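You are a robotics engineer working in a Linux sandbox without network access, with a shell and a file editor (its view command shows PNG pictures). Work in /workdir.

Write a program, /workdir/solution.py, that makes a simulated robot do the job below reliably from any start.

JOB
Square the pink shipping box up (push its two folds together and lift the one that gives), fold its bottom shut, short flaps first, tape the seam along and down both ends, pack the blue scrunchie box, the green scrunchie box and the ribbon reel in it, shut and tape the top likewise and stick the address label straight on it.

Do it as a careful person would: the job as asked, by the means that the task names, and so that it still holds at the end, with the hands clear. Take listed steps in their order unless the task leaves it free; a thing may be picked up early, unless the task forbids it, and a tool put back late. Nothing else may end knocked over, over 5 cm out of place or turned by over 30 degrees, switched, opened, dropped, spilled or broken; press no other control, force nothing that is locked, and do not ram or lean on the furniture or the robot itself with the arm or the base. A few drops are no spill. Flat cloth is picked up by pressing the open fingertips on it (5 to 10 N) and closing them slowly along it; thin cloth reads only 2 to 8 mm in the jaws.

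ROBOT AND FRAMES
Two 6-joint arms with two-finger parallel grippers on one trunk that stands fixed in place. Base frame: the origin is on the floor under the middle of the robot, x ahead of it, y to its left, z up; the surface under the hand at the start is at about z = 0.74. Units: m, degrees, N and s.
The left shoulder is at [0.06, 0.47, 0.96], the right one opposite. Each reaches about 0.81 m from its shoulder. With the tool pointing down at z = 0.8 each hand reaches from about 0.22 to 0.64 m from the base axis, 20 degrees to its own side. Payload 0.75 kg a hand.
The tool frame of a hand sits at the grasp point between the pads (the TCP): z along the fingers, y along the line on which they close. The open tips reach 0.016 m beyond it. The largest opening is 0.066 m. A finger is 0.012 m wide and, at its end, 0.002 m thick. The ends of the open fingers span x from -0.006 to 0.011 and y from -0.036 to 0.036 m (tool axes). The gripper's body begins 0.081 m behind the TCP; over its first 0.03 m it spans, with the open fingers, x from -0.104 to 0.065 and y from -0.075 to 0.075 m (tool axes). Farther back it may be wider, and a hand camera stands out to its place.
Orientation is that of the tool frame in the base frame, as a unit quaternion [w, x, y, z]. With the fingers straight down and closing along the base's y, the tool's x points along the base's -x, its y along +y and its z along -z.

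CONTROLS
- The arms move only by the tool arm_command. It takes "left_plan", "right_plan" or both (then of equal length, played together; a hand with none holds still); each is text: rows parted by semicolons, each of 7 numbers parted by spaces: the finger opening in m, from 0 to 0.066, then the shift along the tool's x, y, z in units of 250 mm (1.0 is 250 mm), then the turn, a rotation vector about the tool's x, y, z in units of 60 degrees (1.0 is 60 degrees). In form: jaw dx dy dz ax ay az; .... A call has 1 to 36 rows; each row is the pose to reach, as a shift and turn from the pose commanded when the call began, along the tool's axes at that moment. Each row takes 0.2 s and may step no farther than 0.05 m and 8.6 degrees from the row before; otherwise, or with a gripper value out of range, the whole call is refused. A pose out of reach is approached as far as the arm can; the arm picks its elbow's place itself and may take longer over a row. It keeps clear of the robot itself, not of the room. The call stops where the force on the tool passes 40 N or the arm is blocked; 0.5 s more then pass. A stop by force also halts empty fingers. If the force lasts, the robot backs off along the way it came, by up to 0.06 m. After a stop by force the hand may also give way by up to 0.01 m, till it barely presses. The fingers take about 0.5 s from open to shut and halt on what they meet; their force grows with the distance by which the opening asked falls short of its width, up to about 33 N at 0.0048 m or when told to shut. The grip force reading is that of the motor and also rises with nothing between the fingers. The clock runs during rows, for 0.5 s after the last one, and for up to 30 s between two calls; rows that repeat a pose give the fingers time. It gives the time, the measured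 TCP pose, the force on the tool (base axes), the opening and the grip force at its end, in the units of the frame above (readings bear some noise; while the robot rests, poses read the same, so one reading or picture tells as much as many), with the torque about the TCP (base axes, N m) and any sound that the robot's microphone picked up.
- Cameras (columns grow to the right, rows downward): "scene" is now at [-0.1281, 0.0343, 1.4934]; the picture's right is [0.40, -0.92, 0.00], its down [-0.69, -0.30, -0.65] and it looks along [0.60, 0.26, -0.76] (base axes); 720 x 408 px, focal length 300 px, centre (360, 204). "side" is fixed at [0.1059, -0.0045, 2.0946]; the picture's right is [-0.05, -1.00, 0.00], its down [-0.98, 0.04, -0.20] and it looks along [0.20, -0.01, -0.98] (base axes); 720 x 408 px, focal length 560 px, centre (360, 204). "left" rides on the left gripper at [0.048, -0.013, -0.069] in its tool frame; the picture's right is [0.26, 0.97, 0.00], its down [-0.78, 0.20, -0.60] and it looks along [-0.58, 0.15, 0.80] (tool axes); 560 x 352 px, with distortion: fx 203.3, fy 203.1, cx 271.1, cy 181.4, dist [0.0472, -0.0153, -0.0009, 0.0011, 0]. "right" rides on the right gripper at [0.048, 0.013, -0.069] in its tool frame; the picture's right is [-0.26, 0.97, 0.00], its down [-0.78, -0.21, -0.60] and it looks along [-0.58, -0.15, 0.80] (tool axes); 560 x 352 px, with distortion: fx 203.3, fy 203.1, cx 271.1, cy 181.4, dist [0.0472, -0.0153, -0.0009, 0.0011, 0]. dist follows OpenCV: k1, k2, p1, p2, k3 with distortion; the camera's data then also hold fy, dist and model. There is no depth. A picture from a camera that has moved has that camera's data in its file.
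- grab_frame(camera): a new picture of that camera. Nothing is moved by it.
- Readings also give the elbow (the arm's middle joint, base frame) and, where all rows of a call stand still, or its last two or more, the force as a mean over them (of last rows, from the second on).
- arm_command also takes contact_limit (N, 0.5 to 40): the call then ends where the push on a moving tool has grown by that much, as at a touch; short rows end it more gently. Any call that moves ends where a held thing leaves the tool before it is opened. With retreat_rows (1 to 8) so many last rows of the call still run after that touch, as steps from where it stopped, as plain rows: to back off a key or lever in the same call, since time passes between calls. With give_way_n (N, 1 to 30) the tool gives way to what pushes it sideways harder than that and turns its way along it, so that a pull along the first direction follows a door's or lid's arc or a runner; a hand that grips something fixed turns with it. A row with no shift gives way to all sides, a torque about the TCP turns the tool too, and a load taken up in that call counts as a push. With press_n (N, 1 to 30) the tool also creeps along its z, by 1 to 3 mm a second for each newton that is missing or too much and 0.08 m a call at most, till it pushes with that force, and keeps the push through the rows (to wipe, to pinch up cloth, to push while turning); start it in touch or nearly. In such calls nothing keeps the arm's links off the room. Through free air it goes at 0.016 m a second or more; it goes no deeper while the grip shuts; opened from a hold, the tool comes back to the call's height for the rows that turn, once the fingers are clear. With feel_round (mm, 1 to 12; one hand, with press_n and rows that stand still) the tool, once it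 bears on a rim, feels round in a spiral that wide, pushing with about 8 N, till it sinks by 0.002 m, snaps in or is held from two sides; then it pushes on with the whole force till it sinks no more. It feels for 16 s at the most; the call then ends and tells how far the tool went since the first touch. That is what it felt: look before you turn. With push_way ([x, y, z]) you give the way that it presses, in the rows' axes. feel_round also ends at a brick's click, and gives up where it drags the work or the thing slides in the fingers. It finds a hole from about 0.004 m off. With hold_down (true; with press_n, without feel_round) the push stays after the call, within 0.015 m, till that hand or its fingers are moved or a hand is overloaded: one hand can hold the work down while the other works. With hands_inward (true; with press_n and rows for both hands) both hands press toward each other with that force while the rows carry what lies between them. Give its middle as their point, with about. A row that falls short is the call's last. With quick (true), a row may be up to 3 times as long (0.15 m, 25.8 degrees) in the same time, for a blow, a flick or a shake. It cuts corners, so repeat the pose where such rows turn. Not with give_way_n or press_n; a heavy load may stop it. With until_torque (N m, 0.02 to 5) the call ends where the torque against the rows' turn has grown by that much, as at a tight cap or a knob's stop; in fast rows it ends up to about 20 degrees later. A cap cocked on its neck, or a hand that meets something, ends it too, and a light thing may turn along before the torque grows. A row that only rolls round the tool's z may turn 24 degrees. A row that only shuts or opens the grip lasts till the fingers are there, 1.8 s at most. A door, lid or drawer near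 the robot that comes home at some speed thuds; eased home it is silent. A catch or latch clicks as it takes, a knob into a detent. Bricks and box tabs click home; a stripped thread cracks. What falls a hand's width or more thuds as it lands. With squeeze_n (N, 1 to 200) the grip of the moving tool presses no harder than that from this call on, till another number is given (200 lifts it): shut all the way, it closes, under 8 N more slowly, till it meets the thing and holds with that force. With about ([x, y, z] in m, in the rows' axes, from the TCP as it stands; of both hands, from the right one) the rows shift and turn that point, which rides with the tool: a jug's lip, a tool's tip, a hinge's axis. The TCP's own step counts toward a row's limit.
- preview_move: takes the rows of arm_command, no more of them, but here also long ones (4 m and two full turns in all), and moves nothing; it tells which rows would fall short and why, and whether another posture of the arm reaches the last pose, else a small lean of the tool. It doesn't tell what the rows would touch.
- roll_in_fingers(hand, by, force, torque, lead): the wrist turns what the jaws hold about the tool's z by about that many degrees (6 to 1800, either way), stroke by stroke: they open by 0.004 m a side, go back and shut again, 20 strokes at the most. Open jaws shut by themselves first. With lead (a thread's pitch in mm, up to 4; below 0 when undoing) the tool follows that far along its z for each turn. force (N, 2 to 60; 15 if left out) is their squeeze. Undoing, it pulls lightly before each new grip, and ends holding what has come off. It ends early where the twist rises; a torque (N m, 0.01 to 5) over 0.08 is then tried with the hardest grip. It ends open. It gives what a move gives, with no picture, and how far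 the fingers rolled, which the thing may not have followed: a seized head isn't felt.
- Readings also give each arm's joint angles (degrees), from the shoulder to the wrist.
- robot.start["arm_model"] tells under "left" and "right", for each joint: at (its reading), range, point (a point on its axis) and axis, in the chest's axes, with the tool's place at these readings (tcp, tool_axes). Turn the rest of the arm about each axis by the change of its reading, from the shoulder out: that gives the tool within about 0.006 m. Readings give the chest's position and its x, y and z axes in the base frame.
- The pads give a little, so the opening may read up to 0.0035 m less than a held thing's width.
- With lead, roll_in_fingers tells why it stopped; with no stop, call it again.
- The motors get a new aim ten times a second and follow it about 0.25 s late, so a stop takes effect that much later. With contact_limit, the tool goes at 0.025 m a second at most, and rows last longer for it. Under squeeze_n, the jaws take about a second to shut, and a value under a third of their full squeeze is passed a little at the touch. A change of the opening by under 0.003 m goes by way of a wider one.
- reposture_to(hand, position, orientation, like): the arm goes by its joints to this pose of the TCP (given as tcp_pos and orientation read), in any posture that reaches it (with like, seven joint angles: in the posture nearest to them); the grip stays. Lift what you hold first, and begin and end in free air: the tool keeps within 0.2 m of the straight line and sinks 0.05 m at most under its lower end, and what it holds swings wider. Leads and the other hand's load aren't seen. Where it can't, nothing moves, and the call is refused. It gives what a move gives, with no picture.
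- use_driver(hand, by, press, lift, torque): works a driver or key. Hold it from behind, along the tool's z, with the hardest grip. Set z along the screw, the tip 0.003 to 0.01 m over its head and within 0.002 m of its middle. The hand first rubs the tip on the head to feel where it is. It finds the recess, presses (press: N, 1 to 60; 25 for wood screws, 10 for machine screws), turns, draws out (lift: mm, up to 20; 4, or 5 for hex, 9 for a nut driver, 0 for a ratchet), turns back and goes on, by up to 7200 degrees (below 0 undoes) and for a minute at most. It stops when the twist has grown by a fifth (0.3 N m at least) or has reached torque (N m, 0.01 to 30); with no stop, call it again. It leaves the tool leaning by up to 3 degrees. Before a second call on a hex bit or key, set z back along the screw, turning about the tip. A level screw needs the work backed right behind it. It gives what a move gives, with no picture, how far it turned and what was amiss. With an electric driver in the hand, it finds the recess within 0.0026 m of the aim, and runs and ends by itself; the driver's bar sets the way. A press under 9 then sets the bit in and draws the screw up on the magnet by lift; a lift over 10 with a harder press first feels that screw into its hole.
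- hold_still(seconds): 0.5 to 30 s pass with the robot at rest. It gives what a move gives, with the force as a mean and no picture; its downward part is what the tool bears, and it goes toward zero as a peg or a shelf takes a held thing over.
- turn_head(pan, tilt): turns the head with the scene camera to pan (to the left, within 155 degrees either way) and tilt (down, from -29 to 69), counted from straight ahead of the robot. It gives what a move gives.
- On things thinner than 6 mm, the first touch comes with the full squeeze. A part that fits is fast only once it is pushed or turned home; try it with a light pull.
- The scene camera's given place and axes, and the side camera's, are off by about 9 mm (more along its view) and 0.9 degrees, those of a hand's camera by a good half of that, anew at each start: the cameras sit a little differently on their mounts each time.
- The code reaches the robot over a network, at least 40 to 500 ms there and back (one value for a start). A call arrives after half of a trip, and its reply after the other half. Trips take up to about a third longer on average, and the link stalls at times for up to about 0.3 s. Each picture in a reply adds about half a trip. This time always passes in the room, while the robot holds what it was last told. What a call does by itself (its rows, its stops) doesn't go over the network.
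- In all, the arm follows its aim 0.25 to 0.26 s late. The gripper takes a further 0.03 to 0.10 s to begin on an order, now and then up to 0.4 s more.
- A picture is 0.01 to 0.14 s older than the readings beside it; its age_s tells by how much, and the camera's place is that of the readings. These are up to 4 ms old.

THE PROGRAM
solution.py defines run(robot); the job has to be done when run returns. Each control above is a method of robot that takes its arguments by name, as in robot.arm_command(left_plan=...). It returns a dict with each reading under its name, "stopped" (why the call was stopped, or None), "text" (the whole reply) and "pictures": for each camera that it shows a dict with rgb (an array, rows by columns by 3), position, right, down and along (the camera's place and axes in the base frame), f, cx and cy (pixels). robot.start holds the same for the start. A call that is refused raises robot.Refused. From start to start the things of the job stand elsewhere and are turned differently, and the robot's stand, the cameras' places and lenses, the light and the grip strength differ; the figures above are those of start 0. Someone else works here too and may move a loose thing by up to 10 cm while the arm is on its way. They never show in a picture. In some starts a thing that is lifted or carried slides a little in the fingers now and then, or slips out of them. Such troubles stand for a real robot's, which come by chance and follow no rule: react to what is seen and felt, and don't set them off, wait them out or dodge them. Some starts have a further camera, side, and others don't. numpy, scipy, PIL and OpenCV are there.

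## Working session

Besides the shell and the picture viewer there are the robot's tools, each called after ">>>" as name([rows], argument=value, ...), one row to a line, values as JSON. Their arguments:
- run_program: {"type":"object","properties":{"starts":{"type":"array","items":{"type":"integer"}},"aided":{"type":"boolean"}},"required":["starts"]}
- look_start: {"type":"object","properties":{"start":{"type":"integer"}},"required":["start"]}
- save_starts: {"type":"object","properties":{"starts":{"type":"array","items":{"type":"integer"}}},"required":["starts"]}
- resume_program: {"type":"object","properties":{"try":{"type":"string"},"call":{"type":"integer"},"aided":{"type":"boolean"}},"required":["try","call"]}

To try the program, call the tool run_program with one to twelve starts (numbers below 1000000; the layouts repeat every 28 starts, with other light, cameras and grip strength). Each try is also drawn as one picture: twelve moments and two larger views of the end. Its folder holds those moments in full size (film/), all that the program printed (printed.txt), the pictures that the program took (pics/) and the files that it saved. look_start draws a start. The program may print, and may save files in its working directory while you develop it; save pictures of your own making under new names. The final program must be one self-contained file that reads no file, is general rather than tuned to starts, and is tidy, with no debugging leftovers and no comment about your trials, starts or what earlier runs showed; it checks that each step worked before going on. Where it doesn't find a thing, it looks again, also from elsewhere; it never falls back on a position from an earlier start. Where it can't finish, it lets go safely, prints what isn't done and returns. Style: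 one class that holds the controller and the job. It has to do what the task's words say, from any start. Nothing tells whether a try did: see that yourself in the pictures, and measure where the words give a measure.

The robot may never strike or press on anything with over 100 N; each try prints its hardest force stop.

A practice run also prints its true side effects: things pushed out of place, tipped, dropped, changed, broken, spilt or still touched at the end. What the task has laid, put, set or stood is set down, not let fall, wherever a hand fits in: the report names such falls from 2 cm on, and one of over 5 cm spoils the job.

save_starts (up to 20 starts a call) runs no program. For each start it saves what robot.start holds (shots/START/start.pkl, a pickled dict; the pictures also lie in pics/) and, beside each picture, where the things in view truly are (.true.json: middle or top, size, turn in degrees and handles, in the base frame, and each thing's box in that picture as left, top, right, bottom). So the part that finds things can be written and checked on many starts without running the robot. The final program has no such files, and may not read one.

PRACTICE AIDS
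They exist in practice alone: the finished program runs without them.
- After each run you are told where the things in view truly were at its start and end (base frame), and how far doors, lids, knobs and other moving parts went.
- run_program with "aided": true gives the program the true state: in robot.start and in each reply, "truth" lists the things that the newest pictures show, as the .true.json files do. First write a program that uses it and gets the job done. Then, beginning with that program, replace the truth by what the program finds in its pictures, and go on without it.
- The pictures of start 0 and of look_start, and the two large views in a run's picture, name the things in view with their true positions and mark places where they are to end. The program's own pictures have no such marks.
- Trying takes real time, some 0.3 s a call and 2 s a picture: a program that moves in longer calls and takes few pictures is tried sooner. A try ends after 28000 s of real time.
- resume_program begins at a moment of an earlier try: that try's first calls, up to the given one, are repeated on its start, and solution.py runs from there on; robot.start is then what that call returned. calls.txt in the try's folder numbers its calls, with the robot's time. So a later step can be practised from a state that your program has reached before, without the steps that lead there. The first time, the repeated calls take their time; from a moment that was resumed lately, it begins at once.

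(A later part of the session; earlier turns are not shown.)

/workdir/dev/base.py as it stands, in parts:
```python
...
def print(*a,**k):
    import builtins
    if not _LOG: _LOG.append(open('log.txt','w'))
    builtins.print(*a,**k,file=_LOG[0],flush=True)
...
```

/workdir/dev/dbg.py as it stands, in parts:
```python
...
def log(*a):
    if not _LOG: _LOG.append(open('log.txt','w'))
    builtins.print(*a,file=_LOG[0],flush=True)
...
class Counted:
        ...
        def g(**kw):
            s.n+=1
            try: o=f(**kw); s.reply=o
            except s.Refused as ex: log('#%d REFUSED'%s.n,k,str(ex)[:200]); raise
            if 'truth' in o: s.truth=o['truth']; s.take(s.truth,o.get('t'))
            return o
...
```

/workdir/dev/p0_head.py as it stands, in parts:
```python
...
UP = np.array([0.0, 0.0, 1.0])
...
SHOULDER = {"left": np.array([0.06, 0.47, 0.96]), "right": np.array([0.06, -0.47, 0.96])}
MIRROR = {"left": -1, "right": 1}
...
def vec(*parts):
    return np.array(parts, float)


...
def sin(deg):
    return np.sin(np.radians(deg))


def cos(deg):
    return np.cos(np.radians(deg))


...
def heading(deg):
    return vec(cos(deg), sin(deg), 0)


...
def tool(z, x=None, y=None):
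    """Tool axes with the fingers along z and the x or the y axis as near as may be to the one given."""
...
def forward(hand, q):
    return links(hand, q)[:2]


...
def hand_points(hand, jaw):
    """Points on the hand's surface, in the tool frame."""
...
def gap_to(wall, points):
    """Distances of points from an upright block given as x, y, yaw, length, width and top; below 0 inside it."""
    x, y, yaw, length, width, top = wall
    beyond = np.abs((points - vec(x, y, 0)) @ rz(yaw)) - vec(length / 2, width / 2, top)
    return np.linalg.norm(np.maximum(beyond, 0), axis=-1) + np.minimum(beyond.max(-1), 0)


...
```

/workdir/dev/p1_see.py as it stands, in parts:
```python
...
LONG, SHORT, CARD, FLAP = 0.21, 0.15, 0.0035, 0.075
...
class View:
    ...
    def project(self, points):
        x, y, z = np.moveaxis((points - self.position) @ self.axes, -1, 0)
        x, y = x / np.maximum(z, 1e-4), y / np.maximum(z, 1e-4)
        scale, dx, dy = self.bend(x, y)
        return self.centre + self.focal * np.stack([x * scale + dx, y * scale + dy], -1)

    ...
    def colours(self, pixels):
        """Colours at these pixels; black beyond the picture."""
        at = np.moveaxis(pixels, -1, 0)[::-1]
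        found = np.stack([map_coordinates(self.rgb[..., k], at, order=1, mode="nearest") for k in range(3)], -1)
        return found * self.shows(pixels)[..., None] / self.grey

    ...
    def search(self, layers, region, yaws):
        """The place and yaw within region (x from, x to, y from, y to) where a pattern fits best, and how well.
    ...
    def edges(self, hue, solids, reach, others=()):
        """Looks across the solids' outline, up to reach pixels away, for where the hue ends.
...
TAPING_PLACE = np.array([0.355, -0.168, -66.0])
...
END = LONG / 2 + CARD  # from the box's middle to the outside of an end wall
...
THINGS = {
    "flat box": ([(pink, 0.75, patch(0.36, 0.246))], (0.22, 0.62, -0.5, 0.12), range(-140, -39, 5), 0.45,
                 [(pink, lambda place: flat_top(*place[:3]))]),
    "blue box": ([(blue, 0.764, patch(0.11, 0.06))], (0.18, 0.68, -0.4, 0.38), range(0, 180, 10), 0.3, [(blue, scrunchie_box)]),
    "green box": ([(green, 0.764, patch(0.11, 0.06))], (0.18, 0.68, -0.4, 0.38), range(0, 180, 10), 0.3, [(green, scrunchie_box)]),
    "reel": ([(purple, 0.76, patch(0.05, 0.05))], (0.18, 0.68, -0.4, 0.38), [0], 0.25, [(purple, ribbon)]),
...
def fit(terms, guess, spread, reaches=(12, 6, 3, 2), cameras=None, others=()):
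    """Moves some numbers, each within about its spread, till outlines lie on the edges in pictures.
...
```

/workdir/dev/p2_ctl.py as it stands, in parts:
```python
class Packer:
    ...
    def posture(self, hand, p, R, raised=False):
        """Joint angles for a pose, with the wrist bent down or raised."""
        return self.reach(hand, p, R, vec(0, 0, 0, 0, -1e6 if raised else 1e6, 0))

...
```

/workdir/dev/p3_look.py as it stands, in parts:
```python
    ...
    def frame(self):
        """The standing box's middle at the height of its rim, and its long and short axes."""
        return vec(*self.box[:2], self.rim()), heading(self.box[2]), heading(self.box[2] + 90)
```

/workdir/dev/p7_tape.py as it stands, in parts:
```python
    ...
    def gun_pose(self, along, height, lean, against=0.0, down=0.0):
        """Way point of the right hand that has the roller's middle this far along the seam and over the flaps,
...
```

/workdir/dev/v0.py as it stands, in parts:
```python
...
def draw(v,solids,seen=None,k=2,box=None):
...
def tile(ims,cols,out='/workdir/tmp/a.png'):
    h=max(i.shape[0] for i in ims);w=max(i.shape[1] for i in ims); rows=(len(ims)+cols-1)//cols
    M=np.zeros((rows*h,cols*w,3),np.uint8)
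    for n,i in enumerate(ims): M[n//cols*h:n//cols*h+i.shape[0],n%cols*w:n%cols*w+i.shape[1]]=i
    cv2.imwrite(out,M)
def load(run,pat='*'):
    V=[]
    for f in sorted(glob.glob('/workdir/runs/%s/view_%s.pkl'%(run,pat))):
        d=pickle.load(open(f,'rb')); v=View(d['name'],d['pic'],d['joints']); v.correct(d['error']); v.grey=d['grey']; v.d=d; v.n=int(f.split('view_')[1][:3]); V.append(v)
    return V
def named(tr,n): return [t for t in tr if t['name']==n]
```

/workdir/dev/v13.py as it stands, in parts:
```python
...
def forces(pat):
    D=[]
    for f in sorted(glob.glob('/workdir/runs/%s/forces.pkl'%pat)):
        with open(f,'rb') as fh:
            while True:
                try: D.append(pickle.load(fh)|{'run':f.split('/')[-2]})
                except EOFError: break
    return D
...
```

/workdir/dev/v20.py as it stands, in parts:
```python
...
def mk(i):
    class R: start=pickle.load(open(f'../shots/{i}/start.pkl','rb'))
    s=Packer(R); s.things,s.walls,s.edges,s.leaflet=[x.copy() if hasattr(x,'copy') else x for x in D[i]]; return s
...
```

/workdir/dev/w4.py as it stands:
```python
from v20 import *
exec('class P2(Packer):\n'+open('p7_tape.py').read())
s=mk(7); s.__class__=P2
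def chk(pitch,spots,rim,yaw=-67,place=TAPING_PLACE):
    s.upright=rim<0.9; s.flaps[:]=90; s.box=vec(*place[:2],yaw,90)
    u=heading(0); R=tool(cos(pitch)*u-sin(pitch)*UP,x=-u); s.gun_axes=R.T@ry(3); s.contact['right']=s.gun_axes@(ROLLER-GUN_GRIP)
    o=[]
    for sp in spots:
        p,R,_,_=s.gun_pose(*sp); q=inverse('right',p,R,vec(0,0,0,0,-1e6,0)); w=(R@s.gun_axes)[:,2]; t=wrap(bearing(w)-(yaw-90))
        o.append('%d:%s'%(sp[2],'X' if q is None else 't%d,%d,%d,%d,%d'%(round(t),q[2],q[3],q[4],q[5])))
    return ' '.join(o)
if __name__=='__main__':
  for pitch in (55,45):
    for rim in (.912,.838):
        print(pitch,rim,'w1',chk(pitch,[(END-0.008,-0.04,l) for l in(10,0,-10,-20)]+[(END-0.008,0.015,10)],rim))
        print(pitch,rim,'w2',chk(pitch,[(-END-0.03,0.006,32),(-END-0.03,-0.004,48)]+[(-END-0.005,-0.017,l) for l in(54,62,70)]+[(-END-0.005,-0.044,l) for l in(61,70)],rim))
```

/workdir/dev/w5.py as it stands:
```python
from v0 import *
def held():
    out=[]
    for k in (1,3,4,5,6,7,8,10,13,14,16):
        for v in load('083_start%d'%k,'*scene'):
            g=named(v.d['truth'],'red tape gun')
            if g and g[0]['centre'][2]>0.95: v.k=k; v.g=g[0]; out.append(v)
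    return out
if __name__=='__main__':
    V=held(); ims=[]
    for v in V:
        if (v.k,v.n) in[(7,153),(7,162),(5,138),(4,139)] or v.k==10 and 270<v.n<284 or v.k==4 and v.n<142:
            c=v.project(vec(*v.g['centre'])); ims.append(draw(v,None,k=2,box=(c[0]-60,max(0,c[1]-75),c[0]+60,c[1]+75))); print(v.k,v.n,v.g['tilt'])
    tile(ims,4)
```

```bash
cd /workdir/dev; python3 w6.py; grep -h -E "#1(5[6-9]|[6-9][0-9])|#2[0-2][0-9]" ../runs/084_start7/log.txt | head -60 | cut -c1-170
```

```text
1 149 -2.4 -0.3 [-3. -4.  1.  1.  0.] [73. 44.] model [ 7.  6. -8.] fit [ 5.  4. -4.] 88
3 122 0.2 0.3 [-2. -6.  1.  1.  0.] [86. 57.] model [ 0. -8. -5.] fit [ 0.  0. -4.] 90
3 248 -1.1 0.3 [-1. -5.  1.  1.  0.] [89. 47.] model [ 3. -1. -6.] fit [ 4.  1. -4.] 90
4 139 -1.4 0.7 [-6. -1.  1. -1.  1.] [58. 75.] model [  7.   4. -12.] fit [ 9.  0. -5.] 87
4 178 -0.6 1.0 [-4.  0.  0. -1.  1.] [63. 76.] model [  1.   4. -12.] fit [ 5.  2. -7.] 87
4 217 -1.1 0.9 [-7.  0.  0. -1.  1.] [64. 79.] model [  3.   5. -13.] fit [ 5.  1. -5.] 87
4 344 -1.8 0.4 [-5. -0.  0. -1.  1.] [71. 53.] model [ 5.  7. -9.] fit [ 7.  2. -3.] 88
4 383 -1.4 0.4 [-7. -1.  1. -1.  1.] [69. 53.] model [  3.   2. -11.] fit [ 4. -1. -3.] 88
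4 422 -2.0 0.1 [-8. -1.  1. -1.  2.] [73. 47.] model [  4.   2. -14.] fit [ 3. -3. -4.] 88
5 138 0.3 0.7 [-3. -2.  1.  0.  0.] [83. 53.] model [ 3. -3. -6.] fit [ 5.  1. -2.] 90
5 177 0.4 0.7 [-3. -3.  1.  0.  0.] [87. 61.] model [ 2. -6. -6.] fit [ 4. -1. -3.] 90
6 156 0.8 0.3 [-9.  3.  0. -3.  2.] [72. 50.] model [  8.  -4. -11.] fit [10. -5.  0.] 89
6 196 -1.1 1.2 [-8.  3.  0. -3.  2.] [72. 55.] model [  3.   4. -13.] fit [ 7. -3. -3.] 87
6 235 0.6 1.0 [-10.   3.   0.  -3.   2.] [76. 49.] model [  4.   1. -15.] fit [ 8. -1. -3.] 88
7 153 -0.5 0.9 [-4. -0.  1. -1.  1.] [83. 52.] model [ 1.  0. -6.] fit [ 5. -1. -1.] 90
7 195 -0.5 1.1 [-3. -0.  1. -2.  1.] [80. 51.] model [ 2. -3. -6.] fit [ 7. -4. -1.] 90
7 234 0.3 1.2 [-3. -1.  1. -2.  1.] [83. 54.] model [ 2. -5. -5.] fit [ 7. -3. -0.] 91
8 130 0.1 0.5 [-3.  1.  0. -1.  1.] [83. 50.] model [ 1. -6. -5.] fit [ 3. -7. -1.] 90
10 145 -0.2 0.5 [-6. -9.  2.  2.  1.] [78. 58.] model [  3. -14.  -9.] fit [ 3. -3. -2.] 90
10 274 4.5 1.0 [ -5. -11.   2.   2.   1.] [89. 37.] model [  4. -28.  -9.] fit [ 5.  0. -3.] 95
10 313 0.7 0.8 [-5. -7.  2.  1.  1.] [85. 43.] model [  1. -13.  -8.] fit [ 2. -1. -3.] 91
13 139 0.5 0.2 [-2. -3.  0.  1.  0.] [84. 63.] model [11. -9. -7.] fit [11. -3. -5.] 91
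14 144 -1.6 0.6 [-5. -0.  0. -1.  1.] [81. 64.] model [ 3. -1. -5.] fit [ 5. -6.  1.] 89
14 273 0.3 0.8 [-7. -3.  1. -0.  1.] [83. 54.] model [  3.   1. -10.] fit [ 5.  6. -1.] 91
16 165 0.3 0.3 [-1. -1.  0.  0.  0.] [86. 58.] model [ 0. -8. -4.] fit [ 1. -6. -3.] 91
   #156 free at [133 -47] true [141 -0 -47] lean 9.9 (hand 9.9) yaw 4 tilt 91 box 1 w21.9 gf21 Fe0 
   #157 w1 10 0 at [102 -25] true [119 1 -25] lean 11.8 (hand 8.8) yaw 9 tilt 92 box 1 w22.3 gf21 Fe4 
   #158    out at [135 -48] true [146 -0 -48] lean 11.3 (hand 9.8) yaw 11 tilt 92 box 1 w21.9 gf20 Fe-2 
   #159 w1 10 10 at [94 -26] true [119 1 -27] lean 14.6 (hand 9.0) yaw 11 tilt 93 box 1 w23.0 gf21 Fe5 
   #160    out at [134 -47] true [148 -1 -49] lean 11.5 (hand 9.6) yaw 13 tilt 93 box 1 w21.9 gf21 Fe-1 
   #161 w1 10 20 at [86 -26] true [120 2 -29] lean 17.4 (hand 9.4) yaw 9 tilt 93 box 1 w23.6 gf21 Fe6  r
   #162    out at [135 -47] true [152 1 -52] lean 12.4 (hand 9.9) yaw 16 tilt 94 box 1 w22.1 gf21 Fe-1  r snap
   #163 w1 3 10 at [94 -25] true [121 2 -34] lean 8.1 (hand 2.2) yaw 29 tilt 94 box 1 w23.0 gf21 Fe3 
   #164    out at [133 -47] true [150 0 -54] lean 12.3 (hand 9.6) yaw 19 tilt 95 box 1 w22.3 gf21 Fe1 
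   #165 w1 3 25 at [82 -26] true [119 2 -36] lean 11.6 (hand 2.6) yaw 19 tilt 94 box 1 w24.1 gf21 Fe6  r
   #166    out at [134 -47] true [154 1 -56] lean 13.3 (hand 9.8) yaw 22 tilt 95 box 1 w22.4 gf21 Fe1  r snap
   #167 top at [29 6] true [78 3 10] lean 32.7 (hand 20.9) yaw 5 tilt 89 box 1 w24.8 gf22 Fe8  r r
   #171 box [0.358 -0.161] [-68.4 89.9] ag [84] BOX [0.288 -0.191 0.864] yaw -68.0 tilt 90 Bb=90.3 Fb=90.3 Lb=90 Bt=2.2 Ft=0.9 Lw=90.4
   #172 edge at [-104 1] true [-57 4 10] lean 39.3 (hand 27.9) yaw 5 tilt 89 box 1 w24.8 gf20 Fe12  r r r r
   #173 free at [-142 -19] true [-122 -3 -19] lean 52.3 (hand 49.9) yaw 2 tilt 93 box 1 w21.9 gf20 Fe20 
   #174 >> heard: snap, rip
   #174 w2 54 -6 at [-129 -25] true [-125 3 -29] lean 52.1 (hand 51.3) yaw -2 tilt 96 box 11 w22.3 gf21 Fe-21  snap, r
   #175    down at [-124 -48] true [-126 4 -52] lean 58.6 (hand 58.3) yaw -3 tilt 97 box 17 w22.3 gf21 Fe15  r
   #177 w2 62 0 at [-117 -21] true [-125 5 -23] lean 60.7 (hand 60.0) yaw -4 tilt 97 box 24 w22.3 gf21 Fe-12  r
   #178    down at [-117 -48] true [-125 3 -49] lean 65.7 (hand 65.4) yaw -2 tilt 97 box 24 w22.3 gf21 Fe-10  r
   #180 w2 68 0 at [-116 -22] true [-124 1 -22] lean 67.0 (hand 66.4) yaw -1 tilt 97 box 24 w22.3 gf21 Fe-12  r
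   #181    down at [-114 -50] true [-124 7 -50] lean 69.4 (hand 69.1) yaw -3 tilt 97 box 26 w22.3 gf21 Fe-9  r
   #183 w2 68 8 at [-114 -23] true [-124 7 -23] lean 66.4 (hand 65.7) yaw -4 tilt 97 box 26 w22.1 gf21 Fe-12  r
   #184    down at [-108 -45] true [-125 11 -46] lean 68.3 (hand 67.8) yaw -6 tilt 97 box 33 w22.3 gf21 Fe3  r
   #186 w2 54 8 at [-108 -21] true [-127 14 -26] lean 52.7 (hand 52.9) yaw -7 tilt 96 box 33 w22.3 gf21 Fe-13  r
   #187    down at [-108 -48] true [-125 12 -50] lean 59.2 (hand 58.8) yaw -8 tilt 97 box 33 w22.3 gf21 Fe14  r
   #190 >> heard: snap
   #203 box [0.375 -0.187] [-62.3 90.2] ag [81] BOX [0.309 -0.225 0.864] yaw -62.0 tilt 90 Bb=90.3 Fb=90 Lb=90 Bt=2.5 Ft=0.8 Lw=90.5
   #204 free at [134 -45] true [141 3 -46] lean 9.4 (hand 9.7) yaw 6 tilt 91 box 2 w21.9 gf21 Fe-1 
   #205 w1 10 0 at [104 -26] true [119 20 -26] lean 9.5 (hand 8.9) yaw 11 tilt 91 box -3 w21.9 gf21 Fe4 
   #206    out at [134 -46] true [146 20 -47] lean 10.0 (hand 10.0) yaw 11 tilt 91 box -3 w21.9 gf21 Fe1 
   #207 w1 10 10 at [94 -27] true [120 30 -28] lean 11.8 (hand 8.8) yaw 12 tilt 91 box -8 w22.4 gf21 Fe5 
   #208    out at [134 -46] true [150 35 -48] lean 10.1 (hand 9.9) yaw 12 tilt 91 box -8 w21.9 gf21 Fe-0 
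   #222 box [0.361 -0.183] [-69.1 90.0] ag [83] BOX [0.291 -0.212 0.864] yaw -69.0 tilt 90 Bb=90.2 Fb=89.9 Lb=89.9 Bt=3.4 Ft=0.7 Lw=90.5
   #223 free at [133 -46] true [143 3 -49] lean 9.7 (hand 10.0) yaw 0 tilt 90 box 2 w21.9 gf21 Fe-1 
   #224 w1 10 0 at [101 -25] true [119 17 -28] lean 9.8 (hand 8.5) yaw 6 tilt 90 box -2 w21.9 gf21 Fe3 
   #225    out at [134 -45] true [150 17 -48] lean 10.4 (hand 9.7) yaw 3 tilt 90 box -2 w21.9 gf21 Fe-0 
   #226 w1 10 10 at [90 -25] true [118 36 -28] lean 11.4 (hand 8.4) yaw 3 tilt 88 box -9 w22.6 gf21 Fe4 
   #227    out at [133 -45] true [151 41 -50] lean 10.0 (hand 9.8) yaw 6 tilt 90 box -9 w21.8 gf21 Fe-1 
```

```bash
cd /workdir/dev; cat > w7.py <<'E'
from w4 import *
for rim in (.912,.838):
  for yaw in (-62,-67,-72):
    print(rim,yaw,'low',chk(55,[(END+0.012,-0.045,l) for l in(10,-10,-25,-40,-55)],rim,yaw))
    print(rim,yaw,'   high',chk(55,[(END+0.012,0.01,l) for l in(10,-10,-25,-40,-55)],rim,yaw))
s.upright=True; s.box=vec(*TAPING_PLACE,90)
for l in (10,-25,-40): p,R,_,_=s.gun_pose(END+0.012,-0.045,l); print(l,p,R[:,2])
E
python3 w7.py; sed -n 1,189p p0_head.py | grep -n -E "^def |^[A-Z_]+ =" 
```

```text
0.912 -62 low 10:t0,124,152,-24,21 -10:t-9,127,-154,-21,-18 -25:t-9,129,-113,-34,-56 -40:t-9,129,-98,-50,-68 -55:t-9,127,-91,-63,-73
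0.912 -62    high 10:t0,115,160,-34,12 -10:t-9,118,-162,-31,-9 -25:t-9,121,-126,-40,-39 -40:t-9,123,-107,-52,-54 -55:t-9,124,-97,-64,-61
0.912 -67 low 10:t0,125,141,-29,36 -10:t-9,130,-171,-19,2 -25:t-9,134,-114,-29,-51 -40:t-9,135,-95,-46,-68 -55:t-9,134,-88,-61,-76
0.912 -67    high 10:t0,116,150,-38,25 -10:t-9,121,-174,-31,5 -25:t-9,126,-130,-36,-32 -40:t-9,129,-106,-49,-52 -55:t-9,131,-94,-61,-62
0.912 -72 low 10:t0,126,133,-35,47 -10:t-8,133,172,-20,21 -25:t-9,138,-119,-24,-42 -40:t-9,141,-93,-43,-68 -55:t-9,141,-84,-59,-78
0.912 -72    high 10:t0,117,142,-43,36 -10:t-9,124,172,-32,22 -25:t-9,130,-136,-32,-23 -40:t-9,134,-106,-45,-50 -55:t-9,138,-92,-59,-63
0.838 -62 low 10:t0,134,117,-12,57 -10:t-9,136,-108,-9,-66 -25:t-9,136,-87,-31,-86 -40:t-9,133,-84,-49,-89 -55:t-9,128,-84,-63,-89
0.838 -62    high 10:t0,127,147,-21,26 -10:t-9,130,-148,-17,-24 -25:t-9,131,-107,-33,-63 -40:t-9,130,-95,-49,-73 -55:t-9,128,-89,-63,-77
0.838 -67 low 10:t0,135,112,-19,68 -10:t-9,140,-132,-4,-37 -25:t-9,142,-81,-27,-88 -40:t-9,140,-79,-47,-92 -55:t-9,136,-80,-63,-93
0.838 -67    high 10:t0,128,136,-26,42 -10:t-9,133,-168,-15,0 -25:t-9,136,-107,-28,-59 -40:t-9,137,-91,-46,-75 -55:t-9,135,-86,-61,-81
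0.838 -72 low 10:t0,136,110,-26,75 -10:t-7,142,159,-3,33 -25:t-9,146,-75,-22,-90 -40:t-9,147,-73,-45,-96 -55:t-9,143,-75,-63,-98
0.838 -72    high 10:t0,129,129,-32,53 -10:t-8,135,170,-16,23 -25:t-9,140,-110,-22,-53 -40:t-9,143,-88,-43,-75 -55:t-9,142,-82,-60,-84
10 [ 0.41 -0.28  0.99] [ 0.76  0.22 -0.61]
-25 [ 0.44 -0.38  0.95] [ 0.69  0.46 -0.56]
-40 [ 0.44 -0.42  0.92] [ 0.66  0.59 -0.47]
11:HANDS = ("left", "right")
12:TABLE = 0.74
13:UP = np.array([0.0, 0.0, 1.0])
14:FREE = np.zeros(3)  # no push
15:OPEN = 0.066
16:TIP = np.array([0.0035, 0.0, 0.016])  # the fingers' end in the tool frame
19:SHOULDER = {"left": np.array([0.06, 0.47, 0.96]), "right": np.array([0.06, -0.47, 0.96])}
20:MIRROR = {"left": -1, "right": 1}
21:JOINT_LOW = np.array([-175.0, -104, 2, -175, -105, -175])
22:JOINT_HIGH = np.array([175.0, 70, 178, 175, 126, 175])
23:FLANGE = np.array([[0.0, 0, 1], [0, 1, 0], [-1, 0, 0]])
24:SAG = np.array([0, 0.2, 0.08, 0.55, 0.5, 0])  # degrees per N m
25:GIVE = np.array([0.33, 0.16, 0.08, 0.6, 0.52, 1.0])  # degrees per N m of a push with the tool
26:DRAG = np.array([0.2, 0.62, 0.55, 0.28, 0.34, 0.27])  # degrees by which a moving joint trails
27:DRAG_PER_LOAD = np.array([0, 0.08, 0, 0, 0, 0])
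42:def vec(*parts):
46:def unit(v):
51:def sin(deg):
55:def cos(deg):
59:def wrap(deg, period=360):
63:def heading(deg):
67:def bearing(v):
71:def rx(deg):
75:def ry(deg):
79:def rz(deg):
83:def turned(rotvec):
88:def turn_of(matrix):
93:def tool(z, x=None, y=None):
102:def blend(a, b, t):
107:def links(hand, q):
119:def forward(hand, q):
123:def inverse(hand, p, R, like=None):
142:def within_limits(q, margin=0):
147:def hand_points(hand, jaw):
162:def gap_to(wall, points):
169:def joint_loads(hand, q, carried=None):
185:def joint_efforts(hand, q, force, point):
```

```bash
cd /workdir/runs/083_start5; grep -n -E "#1(7[5-9]|8[0-9]|9[0-9])|#20[0-9]|FAILED|gun slip" log.txt | cut -c1-230 | tail -42; sed -n 194,204p calls.txt | cut -c1-150; grep -l "left the tool" ../0[6-8]*/log.txt
```

```text
34:   gun slip 0.4 [-1 -1 1 2 1] ag [86 62] model-true [-1 5 -5] fit-true [-3 8 -3] tilt 90
50:FAILED #164 t384 no tape is seen on the right end tape:1597
53:   gun slip 0.5 [-2 -1 1 1 1] ag [86 63] model-true [-2 5 -5] fit-true [-3 8 -3] tilt 90
54:   #179 box [0.362 -0.173] [-65.8 90.1] ag [88] BOX [0.285 -0.210 0.864] yaw -66.0 tilt 90 Bb=90.3 Fb=90.2 Lb=90 Bt=2 Ft=1 Lt=-0.5 Lw=90.1
56:   #180 roll aim [134 -45] at [130 -2 -50] w21.8 F [0 -0 2] L [0 -1 -0] 18 box [3 -9] -66 g[3 -8 4] 
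57:   #181 roll aim [112 -2] at [101 -1 -4] w22.1 F [3 2 -11] L [0 -1 0] 19 box [0 -10] -66 g[4 -8 4]  r
58:   #182 roll aim [24 5] at [27 -3 2] w24.1 F [6 -6 -2] L [0 -1 -0] 18 box [3 -9] -66 g[9 -6 7]  r r
59:   #186 box [0.362 -0.173] [-65.6 89.7] ag [77] BOX [0.286 -0.210 0.864] yaw -66.0 tilt 90 Bb=90.3 Fb=90.2 Lb=90 Bt=2 Ft=1 Lt=-0.5 Lw=90.1
60:   #187 roll aim [-104 2] at [-103 -6 -3] w23.8 F [11 -6 -4] L [0 4 3] 17 box [2 -8] -66 g[7 -4 8]  r r r r
61:   #188 roll aim [-135 -16] at [-138 -4 -20] w21.8 F [18 -9 -6] L [0 5 3] 18 box [2 -8] -66 g[4 -4 3]  r
62:   #189 roll aim [-116 -17] at [-120 -3 -22] w22.1 F [-12 3 -8] L [0 5 3] 18 box [15 -6] -64 g[3 -4 2]  r
63:   #190 roll aim [-113 -44] at [-116 -5 -51] w22.1 F [10 -8 -4] L [0 5 3] 17 box [17 -6] -63 g[3 -5 3]  r r
64:   #191 roll aim [-143 40] at [-145 -2 38] w21.8 F [-12 8 0] L [0 5 3] 18 box [17 -6] -63 g[6 -4 -3] 
65:   #192 >> heard: snap
66:   #192 roll aim [100 60] at [98 -2 58] w21.8 F [-3 10 2] L [0 5 3] 18 box [17 -6] -63 g[5 -8 -6]  snap
67:#194 t459 r [0.542 -0.483 1.069] e [0.0 0.0 -0.0] [0.0 0.0 0.0] F [-2 -2 -4] w0.0 q [5 -3 129 35 -32 23]
68:   #194 >> heard: thud | stopped in row 20 (right hand): the held thing left the tool; the commanded pose is now the measured one
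69:   #207 box [0.370 -0.186] [-62.8 89.6] ag [89] BOX [0.295 -0.226 0.864] yaw -63.0 tilt 90 Bb=90.3 Fb=90.1 Lb=90 Rb=90 Ft=1 Rt=-0.9 Lw=90.2
72:   #209 box [0.370 -0.186] [-62.6 89.6] ag [88] BOX [0.295 -0.226 0.864] yaw -63.0 tilt 90 Bb=90.3 Fb=90.1 Lb=90 Rb=90 Ft=1 Rt=-0.9 Lw=90.2
107:FAILED #303 t731 the tape gun is no longer where it was take_gun:1477
109:FAILED #308 t739 the tape gun is no longer where it was take_gun:1477
111:FAILED #313 t748 the tape gun is no longer where it was take_gun:1477
112:FAILED #315 t752 the tape gun is no longer where it was take_gun:1477 < logged:1903 < persist:1772
115:FAILED #323 t769 the tape gun is no longer where it was take_gun:1477
117:FAILED #328 t778 the tape gun is no longer where it was take_gun:1477
119:FAILED #333 t787 the tape gun is no longer where it was take_gun:1477
120:FAILED #335 t791 the tape gun is no longer where it was take_gun:1477 < logged:1903 < persist:1772
123:FAILED #343 t807 the tape gun is no longer where it was take_gun:1477
125:FAILED #348 t816 the tape gun is no longer where it was take_gun:1477
127:FAILED #353 t824 the tape gun is no longer where it was take_gun:1477
128:FAILED #355 t829 the tape gun is no longer where it was take_gun:1477 < logged:1903 < persist:1772
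194 459.0 s arm_command
195 459.8 s reposture_to
196 462.8 s arm_command
197 465.6 s arm_command
198 466.5 s arm_command
199 468.5 s arm_command
200 475.1 s arm_command
201 475.9 s reposture_to
202 476.7 s reposture_to
203 477.7 s arm_command
204 477.8 s grab_frame
../083_start5/log.txt
```

```bash
cd /workdir/dev; grep -H -B1 "^FAILED.*no longer" ../runs/083_start{1,8,13}/log.txt | grep FAILED | cut -c1-110; cat > w8.py <<'E'
from v0 import *
import re
ims=[]
for k in (1,8,13):
    L=open('../runs/083_start%d/log.txt'%k).read()
    for m in list(re.finditer(r'FAILED #(\d+) t\d+ the (.*) is no longer',L))[:1]:
        n,name=int(m[1]),m[2]; v=load('083_start%d'%k,'%03d_*'%n)[0]; p=v.d['things'][name]
        hue,shape=THINGS[name][4][0]
        x,sd,ag=fit([(v,hue,shape)],p,(0.01,0.01,6),(16,8,4,2)); print(k,n,name,p,x,sd*1e3,ag)
        ims.append(draw(v,shape(x),v.edges(hue,shape(x),2),k=1))
tile(ims,3)
E
python3 w8.py
```

```text
../runs/083_start1/log.txt:FAILED #193 t456 the blue box is no longer where it was take_item:1080 < pack:1648
../runs/083_start1/log.txt:FAILED #202 t473 the blue box is no longer where it was take_item:1080 < pack:1648
../runs/083_start8/log.txt:FAILED #173 t431 the blue box is no longer where it was take_item:1080 < pack:1648
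../runs/083_start8/log.txt:FAILED #182 t448 the blue box is no longer where it was take_item:1080 < pack:1648
../runs/083_start8/log.txt:FAILED #191 t466 the blue box is no longer where it was take_item:1080 < pack:1648
../runs/083_start13/log.txt:FAILED #200 t541 the green box is no longer where it was take_item:1080 < pack:164
../runs/083_start13/log.txt:FAILED #209 t560 the green box is no longer where it was take_item:1080 < pack:164
../runs/083_start13/log.txt:FAILED #218 t581 the green box is no longer where it was take_item:1080 < pack:164
1 193 blue box [ 0.29  0.21 -0.79] [ 0.29  0.2  -1.44] [ 10.     0.36 598.72] [0.92]
8 173 blue box [ 0.33  0.12 90.02] [ 0.34  0.12 90.34] [  0.21  10.   559.86] [0.4]
13 200 green box [ 0.29  0.27 90.75] [ 0.29  0.27 90.29] [  0.14  10.   390.14] [0.32]
```

View /workdir/tmp/a.png

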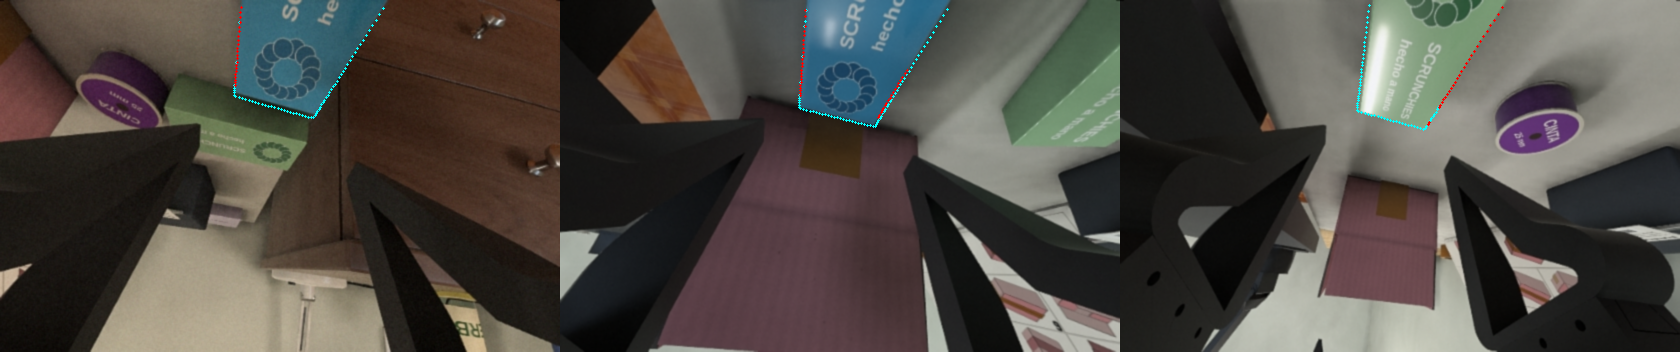

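```bash
cd /workdir/runs/083_start1; grep -n -i -E "body|FAILED|jam|== " log.txt | cut -c1-260 | tail -12; cd ../../dev; sed -n 147,168p p0_head.py; cat all.sh; grep -n "confirm\|clear_table\|in_the_way" p5_open.py
```

```text
92:   #278 >> left hand out of reach, approached as far as the arm can: row 2 (row 2: the arm would meet the robot's body; short by 0.006 m and 5.0 degrees)
93:   #281 jam t661 short [4 1 25] [3 -1 20] BOX [0.423 -0.142 0.790] yaw -69.0 tilt 90 Bb=89.9 Fb=89.9 Rb=89.7 Bt=25.7 Ft=70.6 Lt=88.7 Rt=88.2 Lw=89.3
94:FAILED #282 t663 a long flap jams turn_long_flap:1378 < shut:1412
98:== g1x call 299 
106:   #316 >> left hand out of reach, approached as far as the arm can: row 1 (row 1: the arm would meet the robot's body; short by 0.004 m and 3.0 degrees)
108:   #317 >> left hand out of reach, approached as far as the arm can: row 1 (row 1: the arm would meet the robot's body; short by 0.031 m and 8.0 degrees)
109:FAILED #319 t761 the fingers missed a long flap take_long_flap:1370 < shut:1411
113:== g1xx call 335 
121:   #352 >> left hand out of reach, approached as far as the arm can: row 2 (row 2: the arm would meet the robot's body; short by 0.009 m and 8.0 degrees)
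122:   #355 jam t862 short [4 -1 28] [2 1 19] BOX [0.416 -0.140 0.790] yaw -68.0 tilt 90 Bb=89.8 Fb=89.8 Rb=89.7 Bt=26.3 Ft=69.9 Lt=88.6 Rt=88.1 Lw=89.2
123:FAILED #356 t863 a long flap jams turn_long_flap:1378 < shut:1412
124:CRASH Failed('a long flap jams') turn_long_flap:1378 < shut:1412 < logged:1903 < persist:1772 < persist:1908 < do:1912 < main:1946 < run:1942
def hand_points(hand, jaw):
    """Points on the hand's surface, in the tool frame."""
    def grid(x, y, z, *counts):
        return [*product(*(np.linspace(*span, count) for span, count in zip((x, y, z), counts)))]

    sections = ((0.016, -0.002, 0.009, 0.002), (0.0, -0.007, 0.013, 0.008), (-0.02, -0.016, 0.019, 0.017),
                (-0.045, -0.033, 0.027, 0.026), (-0.07, -0.025, 0.025, 0.026))
    fingers = [(x, side * (jaw / 2 + y), z) for side in (-1, 1) for z, x0, x1, thick in sections for x in (x0, x1) for y in (0, thick)]
    camera = 0.013 * MIRROR[hand]
    return np.array(fingers + grid((-0.025, 0.022), (-0.075, 0.075), (-0.104, -0.081), 2, 7, 2)
                    + grid((-0.04, 0.025), (-0.028, 0.028), (-0.23, -0.104), 2, 2, 5)
                    + grid((-0.112, -0.05), (-0.022, 0.022), (-0.14, -0.095), 3, 2, 2)
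                    + grid((0.035, 0.065), (camera - 0.012, camera + 0.012), (-0.09, -0.069), 2, 2, 2))


def gap_to(wall, points):
    """Distances of points from an upright block given as x, y, yaw, length, width and top; below 0 inside it."""
    x, y, yaw, length, width, top = wall
    beyond = np.abs((points - vec(x, y, 0)) @ rz(yaw)) - vec(length / 2, width / 2, top)
    return np.linalg.norm(np.maximum(beyond, 0), axis=-1) + np.minimum(beyond.max(-1), 0)


#!/bin/bash
# all.sh N...: dry runs
for i in "$@"; do echo "-- $i: $(W=0.002 python3 dry.py $i 2>&1 | grep -a 'Unreach\|Error\|Failed\|dry ok\|CANNOT' | grep -av raise | cut -c1-110| tr '\n' '|')"; grep -a "TIGHT\|FAILED" ../tmp/dry/log.txt | grep -av "grip'\|_gun\|label" | awk '$4<-4 || $1=="FAILED"' | cut -c1-150 ; done
106:        self.clear_table()
```

```bash
cd /workdir/dev; cat > w9.py <<'E'
from v20 import *
import pickle
f=open('../runs/083_start1/forces.pkl','rb'); Q=[]
try:
    while 1: Q.append(pickle.load(f))
except EOFError: pass
for d in Q:
    if d['h']=='left' and d['n'] in(277,278,279,316,317,352):
        p,R=forward('left',d['q']); P=p+hand_points('left',d['w'])@R.T; g=gap_to((-0.11,0,0,0.6,2,0.833),P); k=g.argmin()
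        print(d['n'],d['q'].round(),p,'gap %.0f'%(1e3*g[k]),P[k],hand_points('left',d['w'])[k],'wrist',p-0.2*R[:,2], 'off',d['off'].round(1))
E
python3 w9.py; sed -n 86,92p ../runs/083_start1/log.txt | cut -c1-200; sed -n 95,135p p5_open.py
```

```text
277 [ 74.  42. 113.  24. -62. -88.] [ 0.29 -0.05  0.86] gap -3 [0.19 0.02 0.8 ] [-0.03 -0.07 -0.1 ] wrist [0.16 0.11 0.87] off [-1.5 -0.3 -0.4  4.   1.2  2.1]
278 [ 75.  39. 114.  25. -58. -82.] [ 0.28 -0.05  0.86] gap -17 [0.17 0.01 0.82] [-0.03 -0.07 -0.1 ] wrist [0.16 0.11 0.89] off [-1.5 -0.3 -0.4  4.   1.2  2.1]
279 [ 75.  34. 101.   9. -28. -12.] [ 0.23 -0.13  0.91] gap 30 [ 0.19 -0.05  0.86] [ 0.07 -0.03 -0.07] wrist [0.17 0.05 0.97] off [-1.5 -0.3 -0.4  4.   1.2  2.1]
316 [ 76.  41. 113.  29. -61. -87.] [ 0.27 -0.05  0.86] gap -18 [0.17 0.01 0.81] [-0.03 -0.07 -0.1 ] wrist [0.15 0.11 0.88] off [-1.5 -0.3 -0.4  4.   1.2  2.1]
317 [ 76.  41. 113.  29. -61. -87.] [ 0.27 -0.05  0.86] gap -18 [0.17 0.01 0.81] [-0.03 -0.07 -0.1 ] wrist [0.15 0.11 0.88] off [-1.5 -0.3 -0.4  4.   1.2  2.1]
352 [ 75.  40. 113.  26. -60. -84.] [ 0.28 -0.05  0.86] gap -18 [0.17 0.01 0.81] [-0.03 -0.07 -0.1 ] wrist [0.15 0.11 0.88] off [-1.5 -0.3 -0.4  4.   1.2  2.1]
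   #271 box [0.354 -0.169] [-67.3 88.7] ag [73 33] BOX [0.422 -0.139 0.790] yaw -67.0 tilt 90 Bb=90 Fb=90 Lb=89.7 Rb=89.7 Bt=-0.6 Ft=0.3 Lt=78.8 Rt=76.8 Lw=89.3
   #273 pressed t646 short [-1 -2 -1] [0 1 2] BOX [0.422 -0.139 0.790] yaw -67.0 tilt 90 Bb=89.9 Lb=89.7 Rb=89.7 Bt=-0.6 Ft=0.3 Lt=94.1 Rt=93.8 Lw=89.3
   #274 long 30 w2.7 t648 short [2 1 1] [1 1 1] BOX [0.422 -0.140 0.791] yaw -67.0 tilt 90 Bb=89.9 Lb=89.7 Rb=89.7 Bt=-0.6 Ft=26.4 Lt=94.9 Rt=94.5 Lw=89.3
   #275 long 73 w2.7 t650 short [2 2 5] [0 0 1] BOX [0.422 -0.139 0.790] yaw -67.0 tilt 90 Bb=89.9 Lb=89.7 Rb=89.7 Bt=-0.6 Ft=67.9 Lt=95.2 Rt=94.9 Lw=89.3
#278 t655 l [0.298 -0.037 0.863] e [0.0 -0.0 -0.0] [0.0 0.0 0.0] F [2 -6 -9] w29.6 q [75 39 114 25 -58 -82]
#278 t655 r [0.394 -0.196 0.853] e [1.6 -0.1 21.3] [0.3 -0.2 0.2] F [1 3 9] w65.7 q [39 22 97 2 61 -163]
   #278 >> left hand out of reach, approached as far as the arm can: row 2 (row 2: the arm would meet the robot's body; short by 0.006 m and 5.0 degrees)
            leans = [lean for lean in (10, 20, 30, 40) if self.fits(
                "left", [self.pressing("left", lean, place, 0) for place in (flat, goal)], jaw=0, ignore=("flat box", "table")) > 0.004]
            if leans:
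                self.slide_flat({"left": leans[0], "right": 0}, goal)
            else:
                self.slide_flat({"right": 0}, self.flat_goal([flat[2]]))

    def open_flat(self, attempt):
        """Pushes the flat box's folds together and lifts the one that gives, so far that the box stays open."""
        push, height = ((15, 0.005), (20, 0.0035), (22, 0.006))[attempt % 3]
        self.survey("flat box", *ITEMS, "gun")
        self.clear_table()
        self.place_flat()
        self.save("c")
        self.jaw.update(left=0.0, right=0.0)
        self.bring(*self.fold_poses(self.things["flat box"], (0.05, 0.05), (0.01, 0.01)))
        if not self.sees_flat(HANDS):
            raise Failed("the flat box is no longer where it was")
        flat = self.things["flat box"]
        e = heading(flat[2])
        self.both([self.fold_poses(flat, (over, over), (0.007, 0.009)) for over in (0.015, -0.005)], speed=0.04)
        heights = vec(-0.005, self.short("right")[2] - 0.005 + height)

        def poses(gap, push, angle=0.0):
            left, right = self.fold_poses(flat, heights, (0.007, gap), angle)
            return (*left, 0.0, 0.6 * push * e), (*right, 0.0, -push * e)

        self.both([poses(0.009, 0), poses(0.005, 0)], speed=0.03)
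        heights[1] -= self.short("right")[2]
        self.both([poses(-0.009, 0), poses(-0.009, push)], speed=0.03)
        before = self.span()
        self.note("pushed")
        gave = self.both([poses(-0.009, push, angle) for angle in range(3, 25, 3)], speed=0.02) and 0.005 < before - self.span() < 0.02
        self.note("lifted %.1f" % (1e3 * (before - self.span())))
        if not gave:
            self.both([poses(-0.009, 4), poses(0.009, 0)], speed=0.06)
            raise Failed("the flat box's fold does not give")
        self.both([poses(-0.009, 8, angle) for angle in (33, 48, 60, 68)], speed=0.1)
        self.wait(4)
        self.note("raised")
        p = self.aim("right")[0]
```

```bash
cd /workdir/dev; cat > w10.py <<'E'
from v20 import *
s=mk(7); s.flaps[:]=0
for up in (1,0):
  s.upright=up; s.box=vec(*TAPING_PLACE,90)
  for pitch in (20,12,6):
    o=[]
    for side,angle,back in ((1,0,.07),(1,0,0),(1,73,0),(1,73,.06),(1,36,.065),(-1,0,.07),(-1,0,0),(-1,73,0),(-1,40,.06)):
        c,e,n=s.frame(); out=cos(angle)*UP-side*sin(angle)*n; R=tool(cos(pitch)*e-sin(pitch)*out,x=-out); p=c+side*SHORT/2*n-0.085*e+0.048*out-back*R[:,2]-0.002*UP
        q=s.posture('left',p,R,True); P=p+hand_points('left',0.012)@R.T; g=gap_to((-0.11,0,0,0.6,2,0.833),P).min(); 
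        o.append('%.0f/%.0f/%.0f'%(1e3*g,q[4],1e3*np.linalg.norm(p-.2*R[:,2]-SHOULDER['left'])))
    print(up,pitch,' '.join(o))
E
python3 w10.py
```

```text
1 20 108/-32/374 110/-27/438 12/-53/440 8/-61/386 41/-40/369 37/-32/370 14/-27/435 35/-54/442 35/-42/375
1 12 89/-46/364 101/-39/432 14/-55/433 1/-64/376 42/-51/362 16/-46/360 6/-39/429 24/-56/434 16/-52/366
1 6 76/-56/363 94/-48/431 9/-57/432 10/-67/374 42/-59/362 1/-57/359 -0/-48/428 16/-57/432 3/-59/366
0 20 159/-21/385 163/-18/443 61/-46/431 43/-53/376 105/-29/374 111/-20/381 88/-17/440 88/-47/433 104/-32/378
0 12 143/-35/368 152/-30/432 66/-47/423 43/-55/364 93/-39/361 90/-34/364 76/-29/429 81/-48/423 87/-41/365
0 6 133/-46/360 144/-38/428 71/-49/420 47/-57/361 85/-48/357 75/-45/356 68/-38/424 66/-49/420 75/-49/360
```

```bash
cd /workdir/dev; cat ed.py; cat > w11.py <<'E'
from v0 import *
import re
def tint(v,P):
    c=v.colours(v.project(P))+0.025; return np.log(c[...,2]/c[...,1])
for k in (1,3,4,5,6,7,8,10,14):
    L=open('../runs/083_start%d/log.txt'%k).read().split('\n'); V={v.n:v for v in load('083_start%d'%k)}
    for i,l in enumerate(L):
        if l.startswith('   tape '):
            n=int(re.search(r'#(\d+)',L[i-1])[1])+1; sc=V[n]; hs=sorted(m for m in V if m<n and V[m].name!='scene')[-2:]
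            b=sc.d['box']; up=named(sc.d['truth'],'pink shipping box')[0]['centre'][2]<0.82; c=vec(*b[:2],0.838 if up else 0.912); e,nn=heading(b[2]),heading(b[2]+90); o=[]
            for v,line in [(sc,[c+a*e+0.004*UP for a in np.linspace(-.09,.09,10)])]+[(V[m],[c+MIRROR[V[m].name]*END*e-d*UP for d in np.linspace(.008,.043,8)]) for m in hs]:
                line=np.array(line); mid=np.mean([tint(v,line+a*nn) for a in(-.005,0,.005)],0); side=np.max([tint(v,line+a*nn) for a in(-.042,.042)],0)
                o.append(v.name[0]+' '+''.join('%d'%np.clip(10*x,0,9) for x in side-mid))
            print(k,n,*o,'|',l[8:])
E
python3 w11.py
```

```text
def sub(f,*pairs):
    s=open(f).read()
    for a,b in pairs:
        if s.count(a)!=1: print('!! NOT APPLIED',f,s.count(a),a[:70]); continue
        s=s.replace(a,b)
    open(f,'w').write(s)
def between(f,a,b,new):
    s=open(f).read(); i=s.index(a); j=s.index(b,i) if b else len(s); open(f,'w').write(s[:i]+new+s[j:])
1 176 s 7777777777 l 99999899 r 66666666 | seam 9999999999999999999 left end 99999 right end 88899
3 148 s 7877777778 l 77777777 r 87777666 | seam 9999999999999999999 left end 99999 right end 99999
3 274 s 7878777877 l 77777776 r 66666655 | seam 9999999999999999999 left end 99999 right end 98888
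4 165 s 8887878777 l 44444444 r 77777777 | seam 9999999999999999999 left end 00000 right end 99999
4 204 s 8887878777 l 55555555 r 77777777 | seam 9999999999999999999 left end 43221 right end 99999
4 243 s 8887777887 l 55555655 r 77777777 | seam 9999999999999999999 left end 54334 right end 99999
4 370 s 7888888777 l 55555555 r 66666666 | seam 9999999999999999999 left end 22345 right end 99999
4 409 s 7888888877 l 55555555 r 66666666 | seam 9999999999999999999 left end 23234 right end 99999
4 448 s 7888887777 l 54555555 r 66666666 | seam 9999999999999999999 left end 12323 right end 99999
5 164 s 7887777777 l 99999960 r 00000000 | seam 9999999999999999999 left end 99999 right end 00000
5 208 s 7777777877 l 99999999 r 77777777 | seam 9999999999999999999 left end 99999 right end 99999
6 183 s 8778777777 l 78877777 r 56666200 | seam 9999999999999999999 left end 99999 right end 87880
6 222 s 7777777787 l 77777788 r 56666200 | seam 9999999999999999999 left end 99999 right end 88890
6 261 s 8877787877 l 77777777 r 56666200 | seam 9999999999999999999 left end 99999 right end 88880
7 182 s 4877777788 l 00000000 r 00000000 | seam 0999999999999999999 left end 00000 right end 00000
7 221 s 7878777787 l 00000000 r 00000000 | seam 9999999999999999999 left end 00000 right end 00000
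7 260 s 8877888777 l 00000000 r 00000000 | seam 9999999999999999999 left end 00000 right end 00000
8 156 s 7877777777 l 77777777 r 77777777 | seam 9999999999999999999 left end 99999 right end 99999
10 172 s 7777777777 l 77777777 r 77777777 | seam 9999999999999999999 left end 99999 right end 99999
10 300 s 0000000000 l 00000006 r 00000036 | seam 0000000000000000000 left end 00000 right end 00000
10 339 s 7878777777 l 77777777 r 66666666 | seam 9999999999999999999 left end 99999 right end 99889
14 170 s 7878777777 l 77777750 r 66666667 | seam 9999999999999999999 left end 77776 right end 99999
14 299 s 7777777777 l 77777777 r 66666666 | seam 9999999999999999999 left end 77888 right end 89988
```

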